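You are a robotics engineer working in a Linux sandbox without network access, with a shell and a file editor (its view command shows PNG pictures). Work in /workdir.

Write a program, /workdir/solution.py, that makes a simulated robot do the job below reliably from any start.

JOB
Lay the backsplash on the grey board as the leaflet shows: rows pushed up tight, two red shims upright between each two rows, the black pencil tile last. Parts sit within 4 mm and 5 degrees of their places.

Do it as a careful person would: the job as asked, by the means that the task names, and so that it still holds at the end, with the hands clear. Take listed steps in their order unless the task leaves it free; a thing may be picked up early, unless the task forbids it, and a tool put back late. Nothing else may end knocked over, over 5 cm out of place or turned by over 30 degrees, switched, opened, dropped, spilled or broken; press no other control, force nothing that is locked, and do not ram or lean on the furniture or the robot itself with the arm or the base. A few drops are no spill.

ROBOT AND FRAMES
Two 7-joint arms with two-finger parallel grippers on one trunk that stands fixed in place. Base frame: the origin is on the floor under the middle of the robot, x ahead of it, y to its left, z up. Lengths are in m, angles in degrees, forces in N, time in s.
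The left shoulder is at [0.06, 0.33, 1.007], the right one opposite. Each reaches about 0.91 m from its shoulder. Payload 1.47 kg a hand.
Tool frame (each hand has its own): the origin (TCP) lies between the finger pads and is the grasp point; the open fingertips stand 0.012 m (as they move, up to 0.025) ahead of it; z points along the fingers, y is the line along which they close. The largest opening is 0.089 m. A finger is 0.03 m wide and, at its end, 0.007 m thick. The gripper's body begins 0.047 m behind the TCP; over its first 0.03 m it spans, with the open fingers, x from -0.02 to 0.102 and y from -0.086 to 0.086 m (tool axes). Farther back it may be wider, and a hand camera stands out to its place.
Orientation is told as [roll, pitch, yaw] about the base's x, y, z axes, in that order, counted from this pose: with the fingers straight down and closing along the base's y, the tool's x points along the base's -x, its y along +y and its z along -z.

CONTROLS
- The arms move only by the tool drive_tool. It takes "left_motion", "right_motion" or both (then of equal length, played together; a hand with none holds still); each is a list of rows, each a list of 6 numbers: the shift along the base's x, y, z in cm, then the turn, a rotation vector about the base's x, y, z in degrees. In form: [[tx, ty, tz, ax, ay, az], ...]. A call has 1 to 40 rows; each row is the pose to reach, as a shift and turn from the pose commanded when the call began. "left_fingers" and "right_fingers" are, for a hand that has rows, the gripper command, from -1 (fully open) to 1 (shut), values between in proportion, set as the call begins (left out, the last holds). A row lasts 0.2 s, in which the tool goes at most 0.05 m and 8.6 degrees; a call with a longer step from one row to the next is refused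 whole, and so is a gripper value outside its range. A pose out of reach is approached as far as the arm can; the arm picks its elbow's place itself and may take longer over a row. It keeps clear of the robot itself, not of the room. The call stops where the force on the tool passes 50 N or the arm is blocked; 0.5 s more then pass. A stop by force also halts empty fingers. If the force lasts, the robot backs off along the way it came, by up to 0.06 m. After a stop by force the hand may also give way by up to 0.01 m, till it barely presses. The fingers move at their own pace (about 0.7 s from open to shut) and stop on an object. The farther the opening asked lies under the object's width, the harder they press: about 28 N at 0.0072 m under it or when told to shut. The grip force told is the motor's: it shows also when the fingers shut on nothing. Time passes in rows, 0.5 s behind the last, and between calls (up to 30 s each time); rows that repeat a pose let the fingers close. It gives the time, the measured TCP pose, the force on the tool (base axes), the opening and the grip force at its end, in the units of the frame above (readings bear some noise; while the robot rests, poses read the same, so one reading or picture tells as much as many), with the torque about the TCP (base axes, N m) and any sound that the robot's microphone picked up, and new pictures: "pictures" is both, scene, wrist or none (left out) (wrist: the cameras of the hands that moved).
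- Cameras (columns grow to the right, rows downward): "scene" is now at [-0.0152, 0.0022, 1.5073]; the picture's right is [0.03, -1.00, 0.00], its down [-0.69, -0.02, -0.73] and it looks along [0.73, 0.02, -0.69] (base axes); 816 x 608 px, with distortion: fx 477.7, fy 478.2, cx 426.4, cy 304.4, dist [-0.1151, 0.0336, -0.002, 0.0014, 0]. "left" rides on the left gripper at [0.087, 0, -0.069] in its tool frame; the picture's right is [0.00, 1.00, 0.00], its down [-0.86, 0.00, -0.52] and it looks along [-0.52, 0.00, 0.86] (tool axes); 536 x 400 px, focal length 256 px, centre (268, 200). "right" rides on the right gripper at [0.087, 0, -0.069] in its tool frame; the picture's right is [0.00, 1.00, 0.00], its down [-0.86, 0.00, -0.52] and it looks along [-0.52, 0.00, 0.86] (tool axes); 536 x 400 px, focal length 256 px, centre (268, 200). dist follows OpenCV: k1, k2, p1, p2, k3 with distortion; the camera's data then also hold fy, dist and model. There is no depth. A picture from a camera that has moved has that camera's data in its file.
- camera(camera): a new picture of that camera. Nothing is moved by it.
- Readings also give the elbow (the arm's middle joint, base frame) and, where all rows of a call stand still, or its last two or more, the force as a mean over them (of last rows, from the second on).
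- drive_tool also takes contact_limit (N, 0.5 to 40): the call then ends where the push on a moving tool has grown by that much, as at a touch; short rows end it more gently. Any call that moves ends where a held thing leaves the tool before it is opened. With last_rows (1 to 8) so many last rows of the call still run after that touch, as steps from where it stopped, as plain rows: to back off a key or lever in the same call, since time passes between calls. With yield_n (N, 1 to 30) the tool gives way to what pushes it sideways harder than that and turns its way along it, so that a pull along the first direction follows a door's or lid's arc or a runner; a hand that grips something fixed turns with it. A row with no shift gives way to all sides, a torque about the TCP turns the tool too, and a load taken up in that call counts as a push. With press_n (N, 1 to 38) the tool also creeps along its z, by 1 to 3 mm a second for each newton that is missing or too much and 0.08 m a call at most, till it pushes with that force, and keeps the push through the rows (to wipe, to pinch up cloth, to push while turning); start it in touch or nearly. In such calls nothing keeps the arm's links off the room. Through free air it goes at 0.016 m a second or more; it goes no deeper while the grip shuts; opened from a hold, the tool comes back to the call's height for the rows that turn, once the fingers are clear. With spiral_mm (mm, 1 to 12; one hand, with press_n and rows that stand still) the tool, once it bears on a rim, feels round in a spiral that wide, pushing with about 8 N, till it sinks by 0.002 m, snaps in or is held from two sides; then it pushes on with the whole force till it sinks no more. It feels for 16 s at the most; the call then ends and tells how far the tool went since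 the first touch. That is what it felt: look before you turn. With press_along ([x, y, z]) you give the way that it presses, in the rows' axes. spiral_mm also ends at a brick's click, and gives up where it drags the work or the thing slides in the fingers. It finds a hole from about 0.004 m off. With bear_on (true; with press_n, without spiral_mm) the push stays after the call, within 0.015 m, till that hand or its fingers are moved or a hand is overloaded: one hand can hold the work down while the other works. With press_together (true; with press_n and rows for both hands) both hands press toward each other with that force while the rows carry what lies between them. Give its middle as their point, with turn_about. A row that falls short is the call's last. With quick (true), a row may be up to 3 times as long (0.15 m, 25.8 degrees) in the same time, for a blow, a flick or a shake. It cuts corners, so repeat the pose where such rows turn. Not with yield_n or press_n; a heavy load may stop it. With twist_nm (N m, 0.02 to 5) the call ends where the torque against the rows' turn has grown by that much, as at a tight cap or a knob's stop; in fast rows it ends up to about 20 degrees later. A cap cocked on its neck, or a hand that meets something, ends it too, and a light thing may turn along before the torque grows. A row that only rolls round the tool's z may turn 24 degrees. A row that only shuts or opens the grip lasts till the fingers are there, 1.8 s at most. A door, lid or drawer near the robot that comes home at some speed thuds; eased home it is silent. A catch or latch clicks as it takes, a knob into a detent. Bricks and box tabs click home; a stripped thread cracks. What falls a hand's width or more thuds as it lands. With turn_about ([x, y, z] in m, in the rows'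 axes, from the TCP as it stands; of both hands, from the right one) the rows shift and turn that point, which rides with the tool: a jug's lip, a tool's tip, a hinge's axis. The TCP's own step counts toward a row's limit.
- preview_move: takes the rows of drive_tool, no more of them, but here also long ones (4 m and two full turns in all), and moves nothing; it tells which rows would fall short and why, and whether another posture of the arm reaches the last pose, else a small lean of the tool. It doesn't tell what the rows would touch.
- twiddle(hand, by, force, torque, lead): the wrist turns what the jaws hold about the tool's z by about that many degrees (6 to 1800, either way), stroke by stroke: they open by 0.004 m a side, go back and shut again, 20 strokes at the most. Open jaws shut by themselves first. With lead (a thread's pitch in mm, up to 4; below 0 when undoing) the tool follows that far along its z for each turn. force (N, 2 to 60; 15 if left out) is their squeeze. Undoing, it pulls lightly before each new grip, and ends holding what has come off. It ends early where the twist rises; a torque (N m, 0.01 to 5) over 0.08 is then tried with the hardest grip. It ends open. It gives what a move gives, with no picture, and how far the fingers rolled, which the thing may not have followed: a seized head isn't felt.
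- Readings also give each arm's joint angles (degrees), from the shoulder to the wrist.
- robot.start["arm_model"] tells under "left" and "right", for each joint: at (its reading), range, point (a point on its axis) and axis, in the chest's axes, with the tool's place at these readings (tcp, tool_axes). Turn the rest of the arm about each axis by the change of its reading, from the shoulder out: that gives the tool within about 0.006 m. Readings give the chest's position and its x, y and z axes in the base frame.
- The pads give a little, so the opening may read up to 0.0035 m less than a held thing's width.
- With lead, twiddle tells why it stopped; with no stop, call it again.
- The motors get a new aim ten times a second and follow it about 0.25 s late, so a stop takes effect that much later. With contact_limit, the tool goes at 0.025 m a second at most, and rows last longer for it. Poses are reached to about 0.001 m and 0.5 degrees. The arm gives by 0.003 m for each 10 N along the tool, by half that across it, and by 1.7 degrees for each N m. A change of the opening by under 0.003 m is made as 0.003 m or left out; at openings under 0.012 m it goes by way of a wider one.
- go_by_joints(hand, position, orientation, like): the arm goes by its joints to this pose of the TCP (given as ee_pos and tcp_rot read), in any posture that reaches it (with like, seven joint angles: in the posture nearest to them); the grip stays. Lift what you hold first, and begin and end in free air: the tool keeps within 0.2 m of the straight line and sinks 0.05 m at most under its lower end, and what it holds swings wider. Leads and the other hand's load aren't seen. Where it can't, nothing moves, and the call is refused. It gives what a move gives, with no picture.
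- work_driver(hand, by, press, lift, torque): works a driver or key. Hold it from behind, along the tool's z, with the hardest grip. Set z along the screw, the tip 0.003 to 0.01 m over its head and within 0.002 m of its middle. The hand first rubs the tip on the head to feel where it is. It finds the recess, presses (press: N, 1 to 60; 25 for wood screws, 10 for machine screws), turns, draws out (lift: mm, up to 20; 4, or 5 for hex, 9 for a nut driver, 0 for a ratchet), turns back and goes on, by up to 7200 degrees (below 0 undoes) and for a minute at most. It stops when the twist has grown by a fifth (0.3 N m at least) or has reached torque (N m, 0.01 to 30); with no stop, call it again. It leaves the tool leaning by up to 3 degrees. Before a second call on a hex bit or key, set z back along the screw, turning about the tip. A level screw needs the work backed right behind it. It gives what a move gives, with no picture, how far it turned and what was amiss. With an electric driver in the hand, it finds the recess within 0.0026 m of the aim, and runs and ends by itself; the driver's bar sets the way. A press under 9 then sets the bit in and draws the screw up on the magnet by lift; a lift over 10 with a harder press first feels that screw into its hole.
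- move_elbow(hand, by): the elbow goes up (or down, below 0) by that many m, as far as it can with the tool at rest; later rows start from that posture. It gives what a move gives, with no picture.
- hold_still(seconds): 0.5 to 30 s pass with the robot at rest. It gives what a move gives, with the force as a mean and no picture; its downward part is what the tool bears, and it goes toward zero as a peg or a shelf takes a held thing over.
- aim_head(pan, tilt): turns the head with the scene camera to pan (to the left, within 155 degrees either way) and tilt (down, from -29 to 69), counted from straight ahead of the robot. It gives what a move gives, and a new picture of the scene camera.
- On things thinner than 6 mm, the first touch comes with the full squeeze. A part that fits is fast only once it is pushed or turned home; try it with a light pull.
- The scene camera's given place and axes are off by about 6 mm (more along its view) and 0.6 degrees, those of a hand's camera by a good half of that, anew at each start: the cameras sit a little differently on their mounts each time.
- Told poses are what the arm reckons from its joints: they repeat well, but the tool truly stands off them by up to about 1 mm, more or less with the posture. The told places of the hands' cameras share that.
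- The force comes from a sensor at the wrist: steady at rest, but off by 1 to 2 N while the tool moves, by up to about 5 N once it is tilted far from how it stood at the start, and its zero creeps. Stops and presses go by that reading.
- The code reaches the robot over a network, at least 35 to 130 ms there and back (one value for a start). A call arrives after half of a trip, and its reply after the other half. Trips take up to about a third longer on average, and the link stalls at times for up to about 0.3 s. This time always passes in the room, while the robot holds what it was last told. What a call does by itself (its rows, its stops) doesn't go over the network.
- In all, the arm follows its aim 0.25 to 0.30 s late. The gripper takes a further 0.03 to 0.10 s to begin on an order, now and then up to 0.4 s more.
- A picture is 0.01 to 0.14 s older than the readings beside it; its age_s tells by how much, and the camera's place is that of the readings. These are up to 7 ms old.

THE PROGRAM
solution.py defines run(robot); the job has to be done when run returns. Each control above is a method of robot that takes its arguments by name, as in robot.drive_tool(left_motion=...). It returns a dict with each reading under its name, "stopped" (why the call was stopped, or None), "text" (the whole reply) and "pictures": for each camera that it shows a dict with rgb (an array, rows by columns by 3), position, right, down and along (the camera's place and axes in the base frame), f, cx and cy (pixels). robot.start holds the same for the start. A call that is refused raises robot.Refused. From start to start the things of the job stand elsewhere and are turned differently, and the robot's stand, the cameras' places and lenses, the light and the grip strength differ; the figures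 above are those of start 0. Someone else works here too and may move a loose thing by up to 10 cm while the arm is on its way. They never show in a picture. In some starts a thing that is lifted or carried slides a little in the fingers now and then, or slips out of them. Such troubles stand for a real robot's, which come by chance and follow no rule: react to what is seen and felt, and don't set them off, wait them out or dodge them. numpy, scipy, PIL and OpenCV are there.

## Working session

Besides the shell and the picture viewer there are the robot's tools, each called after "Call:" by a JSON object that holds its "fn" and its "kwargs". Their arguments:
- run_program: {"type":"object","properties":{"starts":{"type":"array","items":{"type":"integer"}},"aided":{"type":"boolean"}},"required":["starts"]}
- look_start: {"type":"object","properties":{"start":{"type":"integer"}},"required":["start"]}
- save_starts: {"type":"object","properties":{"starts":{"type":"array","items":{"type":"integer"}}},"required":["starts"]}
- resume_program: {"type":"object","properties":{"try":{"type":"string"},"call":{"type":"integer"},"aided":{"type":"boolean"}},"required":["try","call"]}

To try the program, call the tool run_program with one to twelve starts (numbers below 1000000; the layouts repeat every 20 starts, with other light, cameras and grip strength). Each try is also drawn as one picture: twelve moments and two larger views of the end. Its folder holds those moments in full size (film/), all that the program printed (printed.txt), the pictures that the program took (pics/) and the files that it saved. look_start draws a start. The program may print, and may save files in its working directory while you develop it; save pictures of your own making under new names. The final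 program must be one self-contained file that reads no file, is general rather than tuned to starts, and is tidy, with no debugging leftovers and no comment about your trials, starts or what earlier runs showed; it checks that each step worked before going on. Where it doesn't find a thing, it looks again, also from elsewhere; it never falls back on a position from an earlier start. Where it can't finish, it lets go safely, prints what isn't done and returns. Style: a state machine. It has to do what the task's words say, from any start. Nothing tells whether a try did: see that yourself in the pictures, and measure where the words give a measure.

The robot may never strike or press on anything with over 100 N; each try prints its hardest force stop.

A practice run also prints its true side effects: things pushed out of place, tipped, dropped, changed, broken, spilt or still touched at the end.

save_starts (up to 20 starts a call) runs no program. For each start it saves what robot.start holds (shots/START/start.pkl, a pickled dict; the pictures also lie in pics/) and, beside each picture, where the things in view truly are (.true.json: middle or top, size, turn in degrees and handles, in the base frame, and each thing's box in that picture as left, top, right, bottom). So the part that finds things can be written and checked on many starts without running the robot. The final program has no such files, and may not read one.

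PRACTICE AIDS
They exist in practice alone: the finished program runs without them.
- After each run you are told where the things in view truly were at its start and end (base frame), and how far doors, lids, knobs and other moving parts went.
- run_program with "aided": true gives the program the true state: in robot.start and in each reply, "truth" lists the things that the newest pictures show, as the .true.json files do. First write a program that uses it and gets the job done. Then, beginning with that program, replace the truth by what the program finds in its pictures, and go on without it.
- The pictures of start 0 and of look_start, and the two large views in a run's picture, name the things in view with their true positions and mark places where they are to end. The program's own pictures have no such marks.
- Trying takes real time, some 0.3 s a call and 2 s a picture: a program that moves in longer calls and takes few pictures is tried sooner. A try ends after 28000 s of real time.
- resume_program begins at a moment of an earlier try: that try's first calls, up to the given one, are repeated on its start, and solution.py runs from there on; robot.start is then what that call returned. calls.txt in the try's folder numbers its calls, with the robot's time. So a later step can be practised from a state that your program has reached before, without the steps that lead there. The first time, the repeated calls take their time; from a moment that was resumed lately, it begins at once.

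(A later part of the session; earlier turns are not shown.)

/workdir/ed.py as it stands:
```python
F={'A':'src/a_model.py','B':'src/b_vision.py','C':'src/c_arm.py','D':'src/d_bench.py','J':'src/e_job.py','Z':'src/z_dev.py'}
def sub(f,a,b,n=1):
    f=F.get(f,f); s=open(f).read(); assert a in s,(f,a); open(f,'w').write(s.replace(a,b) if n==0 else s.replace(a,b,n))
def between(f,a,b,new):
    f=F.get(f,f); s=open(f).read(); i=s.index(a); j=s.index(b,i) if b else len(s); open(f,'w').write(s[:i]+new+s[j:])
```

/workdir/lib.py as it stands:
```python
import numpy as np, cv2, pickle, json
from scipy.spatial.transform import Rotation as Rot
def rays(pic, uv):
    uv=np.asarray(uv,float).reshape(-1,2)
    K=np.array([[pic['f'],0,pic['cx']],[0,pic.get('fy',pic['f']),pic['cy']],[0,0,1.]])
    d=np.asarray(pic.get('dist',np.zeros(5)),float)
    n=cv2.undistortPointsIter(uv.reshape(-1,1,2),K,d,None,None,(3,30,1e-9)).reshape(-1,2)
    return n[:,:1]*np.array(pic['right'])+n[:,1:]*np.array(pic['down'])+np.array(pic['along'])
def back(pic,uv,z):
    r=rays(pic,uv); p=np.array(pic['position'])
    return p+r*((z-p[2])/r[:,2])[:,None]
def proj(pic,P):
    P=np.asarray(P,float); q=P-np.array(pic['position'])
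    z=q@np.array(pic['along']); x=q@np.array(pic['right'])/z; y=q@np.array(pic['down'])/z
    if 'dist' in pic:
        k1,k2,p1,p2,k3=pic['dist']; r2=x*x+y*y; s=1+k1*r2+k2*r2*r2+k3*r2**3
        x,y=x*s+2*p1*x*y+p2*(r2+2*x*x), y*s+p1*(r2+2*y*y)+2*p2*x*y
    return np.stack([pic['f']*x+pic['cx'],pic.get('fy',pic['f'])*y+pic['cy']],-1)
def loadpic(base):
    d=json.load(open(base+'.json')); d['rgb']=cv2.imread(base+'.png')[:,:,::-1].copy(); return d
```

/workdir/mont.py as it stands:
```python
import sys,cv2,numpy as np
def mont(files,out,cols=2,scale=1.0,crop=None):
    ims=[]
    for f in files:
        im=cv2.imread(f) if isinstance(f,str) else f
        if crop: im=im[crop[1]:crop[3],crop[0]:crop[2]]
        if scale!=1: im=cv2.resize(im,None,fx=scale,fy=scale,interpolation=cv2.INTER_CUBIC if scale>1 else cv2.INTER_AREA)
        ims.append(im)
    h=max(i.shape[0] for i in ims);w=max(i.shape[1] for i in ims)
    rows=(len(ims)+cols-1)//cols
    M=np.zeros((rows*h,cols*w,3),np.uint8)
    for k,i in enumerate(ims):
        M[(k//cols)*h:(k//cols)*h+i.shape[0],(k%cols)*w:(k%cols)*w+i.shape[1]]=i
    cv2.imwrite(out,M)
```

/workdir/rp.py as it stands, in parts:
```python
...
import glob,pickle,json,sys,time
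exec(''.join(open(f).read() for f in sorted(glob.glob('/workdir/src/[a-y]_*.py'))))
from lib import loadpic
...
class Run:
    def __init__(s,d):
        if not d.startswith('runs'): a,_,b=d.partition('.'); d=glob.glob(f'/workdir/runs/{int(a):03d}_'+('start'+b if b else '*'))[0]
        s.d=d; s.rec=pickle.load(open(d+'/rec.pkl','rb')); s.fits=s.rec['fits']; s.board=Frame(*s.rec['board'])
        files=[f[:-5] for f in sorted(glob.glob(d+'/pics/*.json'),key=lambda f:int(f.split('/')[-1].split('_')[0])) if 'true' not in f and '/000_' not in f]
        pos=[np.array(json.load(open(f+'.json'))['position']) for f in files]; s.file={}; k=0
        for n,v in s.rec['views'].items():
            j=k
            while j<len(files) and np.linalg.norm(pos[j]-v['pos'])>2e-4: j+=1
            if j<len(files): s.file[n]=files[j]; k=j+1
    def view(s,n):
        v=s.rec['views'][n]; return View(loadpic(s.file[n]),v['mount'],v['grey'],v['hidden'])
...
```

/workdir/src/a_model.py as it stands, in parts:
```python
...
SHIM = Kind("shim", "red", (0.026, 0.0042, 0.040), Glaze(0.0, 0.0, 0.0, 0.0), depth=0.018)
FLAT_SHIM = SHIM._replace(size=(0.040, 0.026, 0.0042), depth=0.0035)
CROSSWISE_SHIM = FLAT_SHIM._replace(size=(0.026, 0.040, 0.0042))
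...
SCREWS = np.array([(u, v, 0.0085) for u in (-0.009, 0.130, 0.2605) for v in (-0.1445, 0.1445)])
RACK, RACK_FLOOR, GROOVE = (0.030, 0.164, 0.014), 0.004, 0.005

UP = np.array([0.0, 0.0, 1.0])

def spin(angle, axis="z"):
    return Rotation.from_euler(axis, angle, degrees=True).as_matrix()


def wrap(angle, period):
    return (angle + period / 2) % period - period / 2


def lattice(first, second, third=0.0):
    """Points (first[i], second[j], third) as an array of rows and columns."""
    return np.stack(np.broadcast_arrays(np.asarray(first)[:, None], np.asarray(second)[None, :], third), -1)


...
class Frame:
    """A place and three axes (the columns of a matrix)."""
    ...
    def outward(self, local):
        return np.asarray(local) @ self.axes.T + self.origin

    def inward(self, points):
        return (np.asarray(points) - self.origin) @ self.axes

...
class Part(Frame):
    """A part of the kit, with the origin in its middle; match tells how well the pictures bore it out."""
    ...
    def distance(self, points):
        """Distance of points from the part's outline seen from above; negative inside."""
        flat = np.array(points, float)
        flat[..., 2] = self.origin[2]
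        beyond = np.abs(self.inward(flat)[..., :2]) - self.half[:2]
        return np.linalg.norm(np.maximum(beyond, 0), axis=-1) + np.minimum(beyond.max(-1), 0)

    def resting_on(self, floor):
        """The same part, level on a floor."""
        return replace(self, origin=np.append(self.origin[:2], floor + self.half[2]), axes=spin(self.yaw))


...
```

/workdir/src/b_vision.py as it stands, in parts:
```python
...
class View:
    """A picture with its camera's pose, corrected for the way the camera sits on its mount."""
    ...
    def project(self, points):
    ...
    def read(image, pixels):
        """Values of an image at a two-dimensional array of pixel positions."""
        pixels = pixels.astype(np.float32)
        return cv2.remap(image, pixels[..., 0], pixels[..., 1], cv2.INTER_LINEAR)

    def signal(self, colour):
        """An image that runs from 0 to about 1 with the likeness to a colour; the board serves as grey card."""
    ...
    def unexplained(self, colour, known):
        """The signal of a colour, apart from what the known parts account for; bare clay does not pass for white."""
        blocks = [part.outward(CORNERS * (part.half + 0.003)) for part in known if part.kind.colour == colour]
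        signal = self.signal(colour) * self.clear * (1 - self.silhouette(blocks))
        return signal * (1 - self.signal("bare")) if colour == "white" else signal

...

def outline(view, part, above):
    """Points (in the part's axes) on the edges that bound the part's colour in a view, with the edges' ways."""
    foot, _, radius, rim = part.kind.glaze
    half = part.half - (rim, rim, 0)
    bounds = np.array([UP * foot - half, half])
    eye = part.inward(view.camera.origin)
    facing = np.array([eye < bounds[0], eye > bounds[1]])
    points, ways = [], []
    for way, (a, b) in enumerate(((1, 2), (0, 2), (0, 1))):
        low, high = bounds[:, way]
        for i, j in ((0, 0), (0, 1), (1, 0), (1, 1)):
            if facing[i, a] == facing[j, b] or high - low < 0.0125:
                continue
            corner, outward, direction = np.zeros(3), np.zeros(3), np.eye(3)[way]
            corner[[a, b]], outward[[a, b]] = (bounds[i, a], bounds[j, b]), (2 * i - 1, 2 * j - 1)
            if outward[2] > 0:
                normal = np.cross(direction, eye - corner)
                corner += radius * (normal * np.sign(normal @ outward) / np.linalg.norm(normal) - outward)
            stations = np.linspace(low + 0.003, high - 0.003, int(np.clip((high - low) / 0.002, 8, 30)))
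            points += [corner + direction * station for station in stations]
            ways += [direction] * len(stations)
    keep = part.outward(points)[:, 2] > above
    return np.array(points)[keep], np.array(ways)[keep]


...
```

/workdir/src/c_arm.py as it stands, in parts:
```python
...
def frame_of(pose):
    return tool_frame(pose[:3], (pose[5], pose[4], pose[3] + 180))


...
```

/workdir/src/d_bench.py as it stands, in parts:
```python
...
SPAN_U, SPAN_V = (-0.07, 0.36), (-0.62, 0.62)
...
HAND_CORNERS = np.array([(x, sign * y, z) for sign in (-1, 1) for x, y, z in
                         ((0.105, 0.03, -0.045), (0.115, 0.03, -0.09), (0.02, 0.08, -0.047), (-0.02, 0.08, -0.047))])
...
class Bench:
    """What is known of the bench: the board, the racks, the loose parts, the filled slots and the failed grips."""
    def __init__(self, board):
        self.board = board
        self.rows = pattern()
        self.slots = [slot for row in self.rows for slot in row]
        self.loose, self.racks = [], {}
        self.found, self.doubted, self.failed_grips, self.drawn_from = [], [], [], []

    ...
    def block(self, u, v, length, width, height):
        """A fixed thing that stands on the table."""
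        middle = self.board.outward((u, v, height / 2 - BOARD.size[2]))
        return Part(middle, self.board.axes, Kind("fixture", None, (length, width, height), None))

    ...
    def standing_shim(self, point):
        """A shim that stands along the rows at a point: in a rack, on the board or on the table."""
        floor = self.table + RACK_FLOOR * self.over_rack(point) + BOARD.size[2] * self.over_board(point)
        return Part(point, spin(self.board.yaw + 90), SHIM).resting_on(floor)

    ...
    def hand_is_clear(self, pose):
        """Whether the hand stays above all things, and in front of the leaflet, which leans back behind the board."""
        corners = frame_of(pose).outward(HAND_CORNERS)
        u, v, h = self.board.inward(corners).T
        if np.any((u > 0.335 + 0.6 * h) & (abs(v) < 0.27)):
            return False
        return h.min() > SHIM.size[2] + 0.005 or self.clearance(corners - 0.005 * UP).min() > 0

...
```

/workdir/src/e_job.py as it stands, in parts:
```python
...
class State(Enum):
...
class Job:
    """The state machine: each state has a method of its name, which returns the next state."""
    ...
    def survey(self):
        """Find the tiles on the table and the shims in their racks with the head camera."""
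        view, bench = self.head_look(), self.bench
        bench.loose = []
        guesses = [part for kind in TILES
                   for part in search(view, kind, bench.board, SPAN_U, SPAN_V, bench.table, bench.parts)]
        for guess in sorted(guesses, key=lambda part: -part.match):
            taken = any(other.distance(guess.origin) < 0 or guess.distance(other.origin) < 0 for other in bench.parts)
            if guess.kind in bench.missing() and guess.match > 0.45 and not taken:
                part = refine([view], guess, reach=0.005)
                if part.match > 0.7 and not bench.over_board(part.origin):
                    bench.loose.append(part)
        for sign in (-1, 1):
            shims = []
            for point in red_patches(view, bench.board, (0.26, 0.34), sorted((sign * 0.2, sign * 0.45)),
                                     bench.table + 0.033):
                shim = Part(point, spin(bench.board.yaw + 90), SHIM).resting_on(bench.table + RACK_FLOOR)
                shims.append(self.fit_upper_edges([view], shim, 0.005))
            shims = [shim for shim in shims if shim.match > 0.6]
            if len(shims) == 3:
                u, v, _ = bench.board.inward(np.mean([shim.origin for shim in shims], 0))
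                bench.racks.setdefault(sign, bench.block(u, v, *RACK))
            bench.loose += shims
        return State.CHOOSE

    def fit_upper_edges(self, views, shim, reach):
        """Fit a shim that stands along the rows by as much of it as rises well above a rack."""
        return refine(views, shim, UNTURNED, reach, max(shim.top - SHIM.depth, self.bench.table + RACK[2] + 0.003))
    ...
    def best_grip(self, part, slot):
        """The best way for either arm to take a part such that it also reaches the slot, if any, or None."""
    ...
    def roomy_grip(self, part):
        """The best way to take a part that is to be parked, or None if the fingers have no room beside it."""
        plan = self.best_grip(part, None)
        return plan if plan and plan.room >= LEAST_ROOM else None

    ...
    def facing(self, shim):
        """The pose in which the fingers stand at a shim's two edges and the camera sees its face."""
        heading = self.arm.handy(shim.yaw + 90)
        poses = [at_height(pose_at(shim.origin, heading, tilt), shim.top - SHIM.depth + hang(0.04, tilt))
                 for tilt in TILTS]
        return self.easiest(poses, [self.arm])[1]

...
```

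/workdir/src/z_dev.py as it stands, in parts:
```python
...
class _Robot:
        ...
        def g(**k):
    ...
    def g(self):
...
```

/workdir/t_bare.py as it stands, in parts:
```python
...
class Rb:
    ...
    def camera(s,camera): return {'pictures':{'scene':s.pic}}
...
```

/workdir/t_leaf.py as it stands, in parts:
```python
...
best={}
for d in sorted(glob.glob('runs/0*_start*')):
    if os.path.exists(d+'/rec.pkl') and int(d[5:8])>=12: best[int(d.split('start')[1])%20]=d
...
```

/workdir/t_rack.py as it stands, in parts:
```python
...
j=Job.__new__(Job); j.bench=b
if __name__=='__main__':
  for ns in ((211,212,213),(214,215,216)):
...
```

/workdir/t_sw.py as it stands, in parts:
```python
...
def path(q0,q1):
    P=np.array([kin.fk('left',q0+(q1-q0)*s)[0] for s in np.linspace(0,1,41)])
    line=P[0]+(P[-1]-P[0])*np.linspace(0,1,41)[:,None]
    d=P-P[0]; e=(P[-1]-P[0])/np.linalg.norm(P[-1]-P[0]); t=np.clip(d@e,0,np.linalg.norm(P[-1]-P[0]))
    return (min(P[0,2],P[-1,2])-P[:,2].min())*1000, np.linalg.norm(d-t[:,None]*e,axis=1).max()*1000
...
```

View /workdir/v/a.png

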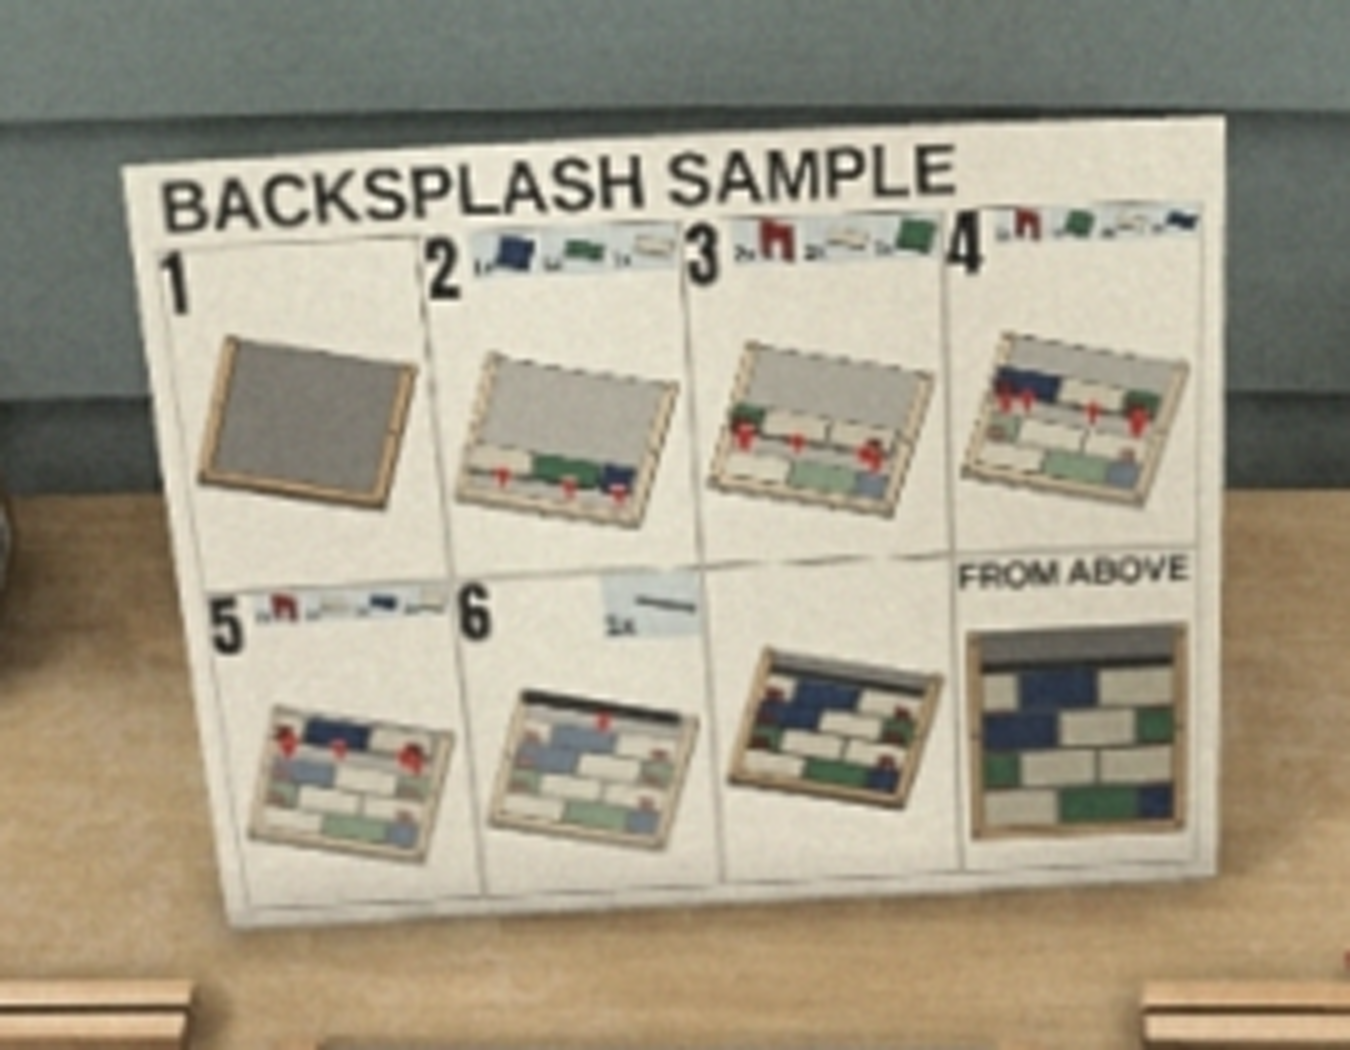

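```bash
cd /workdir && cat > t_leaf2.py <<'EOF'
exec(open('/workdir/rp.py').read().split("if __name__")[0])
R=Run('37.61'); v=R.view(261)
px=(np.array([(232,927),(1217,873),(122,167),(1225,115)])+.5)/5-.5+(240,50)
def cs(x):
    u,vv,yaw,w,H,lean=x; F=Frame(R.board.outward((u,vv,-0.011)),spin(yaw))
    return F.outward([(0,w/2,0),(0,-w/2,0),(H*np.sin(lean),w/2,H*np.cos(lean)),(H*np.sin(lean),-w/2,H*np.cos(lean))])
r=least_squares(lambda x:(v.project(cs(x))-px).ravel(),[.37,0,0,.43,.3,.6]); print(r.x,np.degrees(r.x[5]),np.tan(r.x[5]),r.fun)
r=least_squares(lambda x:(v.project(cs([*x[:4],x[3]/2**.5,x[5]]))-px).ravel(),[.37,0,0,.43,.3,.6]); print(r.x,np.degrees(r.x[5]),np.tan(r.x[5]),r.fun)
EOF
python3 t_leaf2.py
```

```text
[ 0.3693 -0.0213  4.4832  0.4222  0.3023  0.5146] 29.48512359708811 0.5654300751410948 [ 0.0099 -0.0168  0.0159  0.0155 -0.0095  0.0047 -0.0136 -0.0036]
[ 0.3708 -0.0211  4.4995  0.4255  0.2966  0.5343] 30.61192944496428 0.5916794153034755 [-0.7478 -0.4418  0.6294 -0.521   0.0093  0.4691  0.1004  0.4202]
```

```bash
cd /workdir && cat > t_leaf3.py <<'EOF'
exec(open('/workdir/rp.py').read().split("if __name__")[0])
import os
ims=[];rows=[]
for d in sorted(glob.glob('runs/0*_start*'),key=lambda d:(int(d.split('start')[1])%20,d)):
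    if not(os.path.exists(d+'/rec.pkl') and int(d[5:8])>=12): continue
    R=Run(d); ns=[n for n,f in R.file.items() if 'scene' in f and np.any(R.rec['views'][n]['mount'])]
    if not ns or int(d.split('start')[1]) in [r[0] for r in rows]: continue
    v=R.view(ns[0]); c=0.002; us=np.arange(0.5,0.3,-c); vs=np.arange(0.42,-0.42,-c)
    px=v.project(R.board.outward(lattice(us,vs,-0.011))); im=View.read(v.picture['rgb'],px)[...,::-1].copy()
    w=View.read(v.signal('white'),px); m=cv2.morphologyEx((w>0.4).astype(np.uint8),cv2.MORPH_OPEN,np.ones((5,5)))
    im[m>0]=im[m>0]//2+np.array([120,0,0],np.uint8)
    cv2.putText(im,d[5:],(5,95),0,0.4,(0,0,255),1); ims.append(im); rows.append((int(d.split('start')[1]),))
print(len(ims)); mont(ims,'/workdir/v/a.png',4)
EOF
python3 t_leaf3.py
```

```text
58
```

View /workdir/v/a.png

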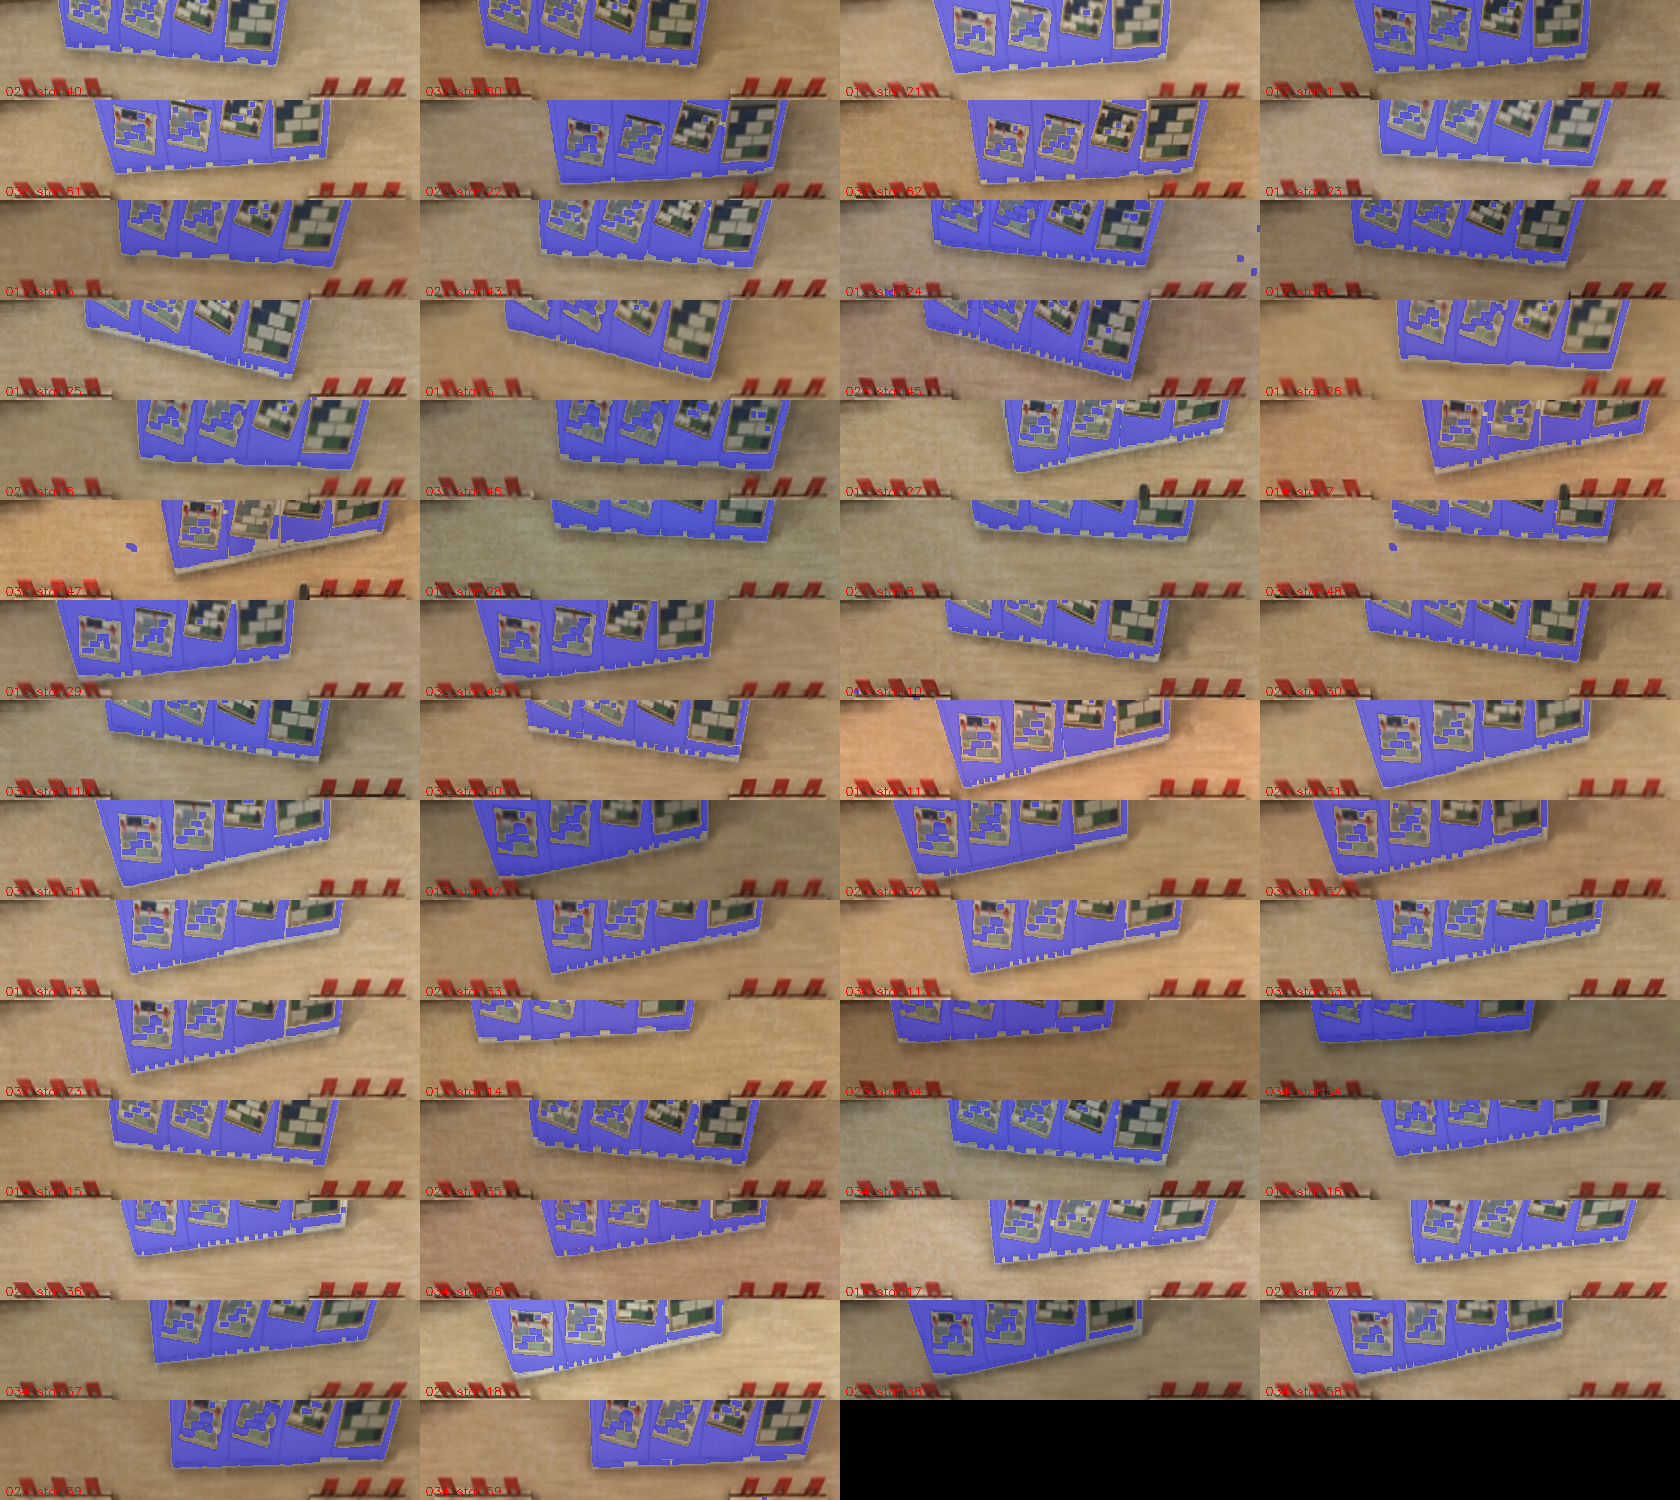

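```bash
cd /workdir && cat > e39.py <<'EOF'
from ed import *
sub('B','''def outline(view, part, above):''','''def white_front(view, frame, span_u, span_v, z, known, cell=0.002):
    """How near a broad white thing comes within two spans of a frame: values of v, and the least u for each."""
    us, vs = np.arange(*span_u, cell), np.arange(*span_v, cell)
    points = frame.outward(lattice(us, vs))
    points[..., 2] = z
    white = view.read(view.unexplained("white", known), view.project(points)) > 0.4
    near = cv2.blur(white.astype(np.float32), (29, 13)) > 0.13
    return vs, np.where(near.any(0), us[near.argmax(0)], span_u[1])


def outline(view, part, above):''')
sub('A','''RACK, RACK_FLOOR, GROOVE = (0.030, 0.164, 0.014), 0.004, 0.005
''','''RACK, RACK_FLOOR, GROOVE = (0.030, 0.164, 0.014), 0.004, 0.005
LEAFLET_SLOPE = 0.58          # how far the leaflet, which stands behind the board, leans back per unit of height
''')
sub('D','''        self.loose, self.racks = [], {}
''','''        self.loose, self.racks, self.leaflet_foot = [], {}, None
''')
sub('D','''in front of the leaflet, which leans back behind the board."""
        corners = frame_of(pose).outward(HAND_CORNERS)
        u, v, h = self.board.inward(corners).T
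        if np.any((u > 0.335 + 0.6 * h) & (abs(v) < 0.27)):
            return False
''','''in front of the leaflet."""
        corners = frame_of(pose).outward(HAND_CORNERS)
        u, v, h = self.board.inward(np.linspace(corners[:, None], corners[None], 5)).T
        if np.any(u - LEAFLET_SLOPE * h > np.interp(v, *self.leaflet_foot)):
            return False
''')
sub('J','''        """Find the tiles on the table and the shims in their racks with the head camera."""''','''        """Find the tiles on the table, the shims in their racks and the leaflet with the head camera."""''')
sub('J','''            bench.loose += shims
        return State.CHOOSE
''','''            bench.loose += shims
        if bench.leaflet_foot is None:
            bench.leaflet_foot = white_front(view, bench.board, (0.335, 0.48), SPAN_V, bench.table, bench.parts)
        return State.CHOOSE
''')
EOF
PYTHONPATH=. python3 e39.py && cat > t_leaf3.py <<'EOF'
exec(open('/workdir/rp.py').read().split("if __name__")[0])
import os
ims=[];rows={}
for d in sorted(glob.glob('runs/0*_start*'),key=lambda d:(int(d.split('start')[1])%20,d)):
    if not(os.path.exists(d+'/rec.pkl') and int(d[5:8])>=12): continue
    R=Run(d); ns=[n for n,f in R.file.items() if 'scene' in f and np.any(R.rec['views'][n]['mount'])]
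    if not ns or int(d.split('start')[1]) in rows: continue
    v=R.view(ns[0]); c=0.002; us=np.arange(0.5,0.3,-c); vs=np.arange(0.42,-0.42,-c)
    px=v.project(R.board.outward(lattice(us,vs,-0.011))); im=View.read(v.picture['rgb'],px)[...,::-1].copy()
    f=white_front(v,R.board,(0.335,0.48),SPAN_V,R.board.origin[2]-0.011,[])
    cv2.polylines(im,[np.column_stack([(0.42-f[0])/c,(0.5-f[1])/c]).round().astype(np.int32)],False,(255,0,0),1)
    cv2.putText(im,d[5:],(5,95),0,0.4,(0,0,255),1); ims.append(im); rows[int(d.split('start')[1])]=(R.board.origin,R.board.axes,f)
pickle.dump(rows,open('leaf.pkl','wb'))
print(len(ims)); mont(ims,'/workdir/v/a.png',4)
EOF
python3 t_leaf3.py
```

```text
58
```

View /workdir/v/a.png

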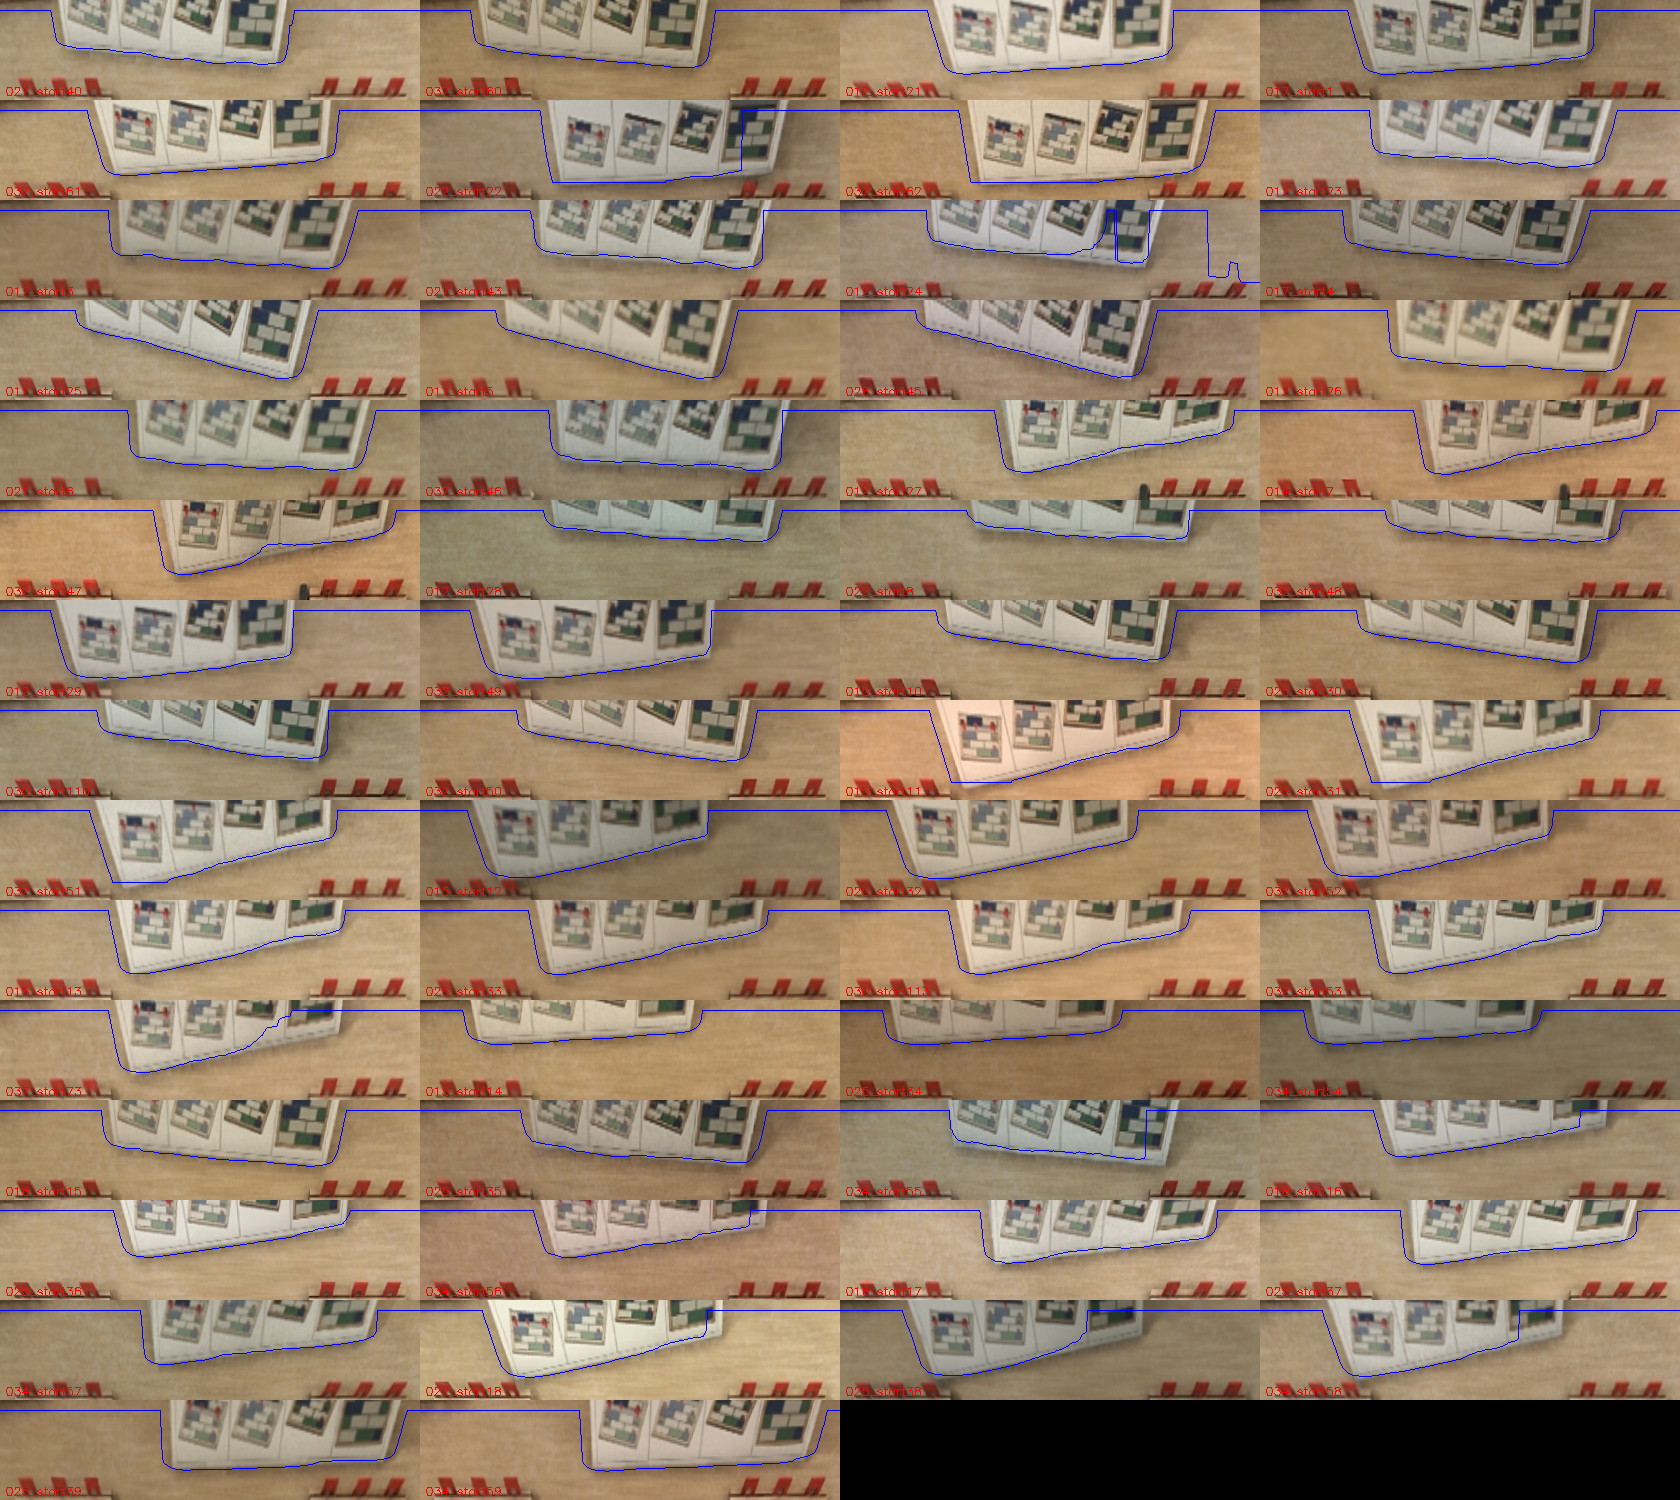

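```bash
cd /workdir && cat > e40.py <<'EOF'
from ed import *
sub('B','span_v, z, known, cell=0.002):\n    """How near','span_v, z, cell=0.002):\n    """How near')
sub('B','''    white = view.read(view.unexplained("white", known), view.project(points)) > 0.4
    near = cv2.blur(white.astype(np.float32), (29, 13)) > 0.13
''','''    white = view.read(view.signal("white"), view.project(points)) > 0.45
    near = cv2.blur(white.astype(np.float32), (31, 19)) > 0.14
''')
sub('J','SPAN_V, bench.table, bench.parts)\n        return State.CHOOSE','SPAN_V, bench.table)\n        return State.CHOOSE')
sub('t_leaf3.py','-0.011,[])','-0.011)')
EOF
PYTHONPATH=. python3 e40.py && python3 t_leaf3.py && cat > t_mc.py <<'EOF'
import glob,pickle,sys,time
exec(''.join(open(f).read() for f in sorted(glob.glob('/workdir/src/[a-y]_*.py'))))
class R:
    start={f'{s}_{k}':v for s in('left','right') for k,v in (('ee_pos',[0.3,0,1]),('tcp_rot',[0,0,0]))}
L=pickle.load(open('leaf.pkl','rb'))
def mk(k):
    j=Job(R); o,a,f=L[k]; b=j.bench=Bench(Frame(o,a)); b.leaflet_foot=f
    for s in(-1,1): b.racks[s]=b.block(.295,.29*s,*RACK)
    return j,b
if __name__=='__main__':
  bad=0;t0=time.time(); tl=Counter()
  for k in L:
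    j,b=mk(k)
    for s in(-1,1):
        for v in (.228,.29,.352):
            p=b.standing_shim(b.board.outward((.297,s*v,0))); b.loose=[p]
            slot=[x for x in b.slots if x.kind is SHIM and x.v*s>0][0]; g=j.best_grip(p,slot)
            if not g or g.arm.sign!=s: print('no grip',k,s,v); continue
            j.arm=g.arm; tl[(round(g.pose[4]),round(j.facing(p)[4]))]+=1
  print(tl,time.time()-t0)
  rng=np.random.default_rng(0); res=Counter(); pts=[]
  for n in range(500):
    k=rng.choice(list(L)); j,b=mk(k)
    s=rng.choice([-1,1]); 
    for v in (.228,.29,.352):
        if rng.random()<.4: b.loose.append(b.standing_shim(b.board.outward((.295,s*v,0))))
    while True:
        u,v=rng.normal(.295,.035),s*rng.uniform(.19,.39); yaw=rng.choice([rng.uniform(-180,180),rng.normal(0,15),rng.normal(90,8)])
        p=Part(b.board.outward((u,v,0)),spin(yaw),FLAT_SHIM).resting_on(b.table)
        if b.racks[s].distance(p.footprint).min()>0: break
    c=replace(p,axes=p.axes@spin(90),kind=CROSSWISE_SHIM)
    if j.roomy_grip(p): r='flat'
    elif j.roomy_grip(c): r='cross'
    elif j.best_grip(p,None): r='tight'
    else: r='none'
    res[r]+=1
    if r in('tight','none'): pts.append((r,int(k)%20,round(float(b.board.origin[0]),2),round(u*1000),round(v*1000),round(wrap(yaw,180)),round(1000*np.interp(v,*b.leaflet_foot))))
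  print(res)
  for p in sorted(pts): print(p)
EOF
python3 t_mc.py
```

```text
58
Counter({(0, 0): 265, (0, 10): 83}) 2.0605757236480713
Counter({'flat': 355, 'cross': 117, 'tight': 16, 'none': 12})
('none', 5, 0.47, 351, -196, -87, 391)
('none', 6, 0.47, 402, -317, -1, 410)
('none', 11, 0.42, 383, 233, 10, 440)
('none', 11, 0.42, 391, 194, -79, 335)
('none', 12, 0.42, 332, 268, 86, 347)
('none', 12, 0.42, 393, 225, -19, 337)
('none', 18, 0.32, 357, 232, 89, 345)
('none', 18, 0.32, 357, 236, 42, 349)
('none', 18, 0.32, 364, 226, 16, 345)
('none', 18, 0.32, 368, 264, 84, 378)
('none', 18, 0.32, 370, 224, 86, 345)
('none', 19, 0.47, 394, -256, 89, 367)
('tight', 1, 0.32, 303, 191, 7, 349)
('tight', 2, 0.32, 338, -247, -14, 348)
('tight', 2, 0.32, 340, -199, -13, 343)
('tight', 5, 0.47, 260, 193, -78, 420)
('tight', 6, 0.47, 341, -212, 44, 355)
('tight', 6, 0.47, 356, -273, 42, 353)
('tight', 9, 0.32, 340, 207, 16, 339)
('tight', 9, 0.32, 350, 295, 8, 375)
('tight', 11, 0.42, 272, -195, 67, 405)
('tight', 11, 0.42, 337, 212, -9, 374)
('tight', 11, 0.42, 343, 209, -27, 364)
('tight', 12, 0.42, 333, 296, -75, 376)
('tight', 12, 0.42, 344, 249, -9, 339)
('tight', 12, 0.42, 354, 230, -11, 341)
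('tight', 16, 0.32, 270, -191, 59, 429)
('tight', 18, 0.32, 340, 257, 14, 364)
```

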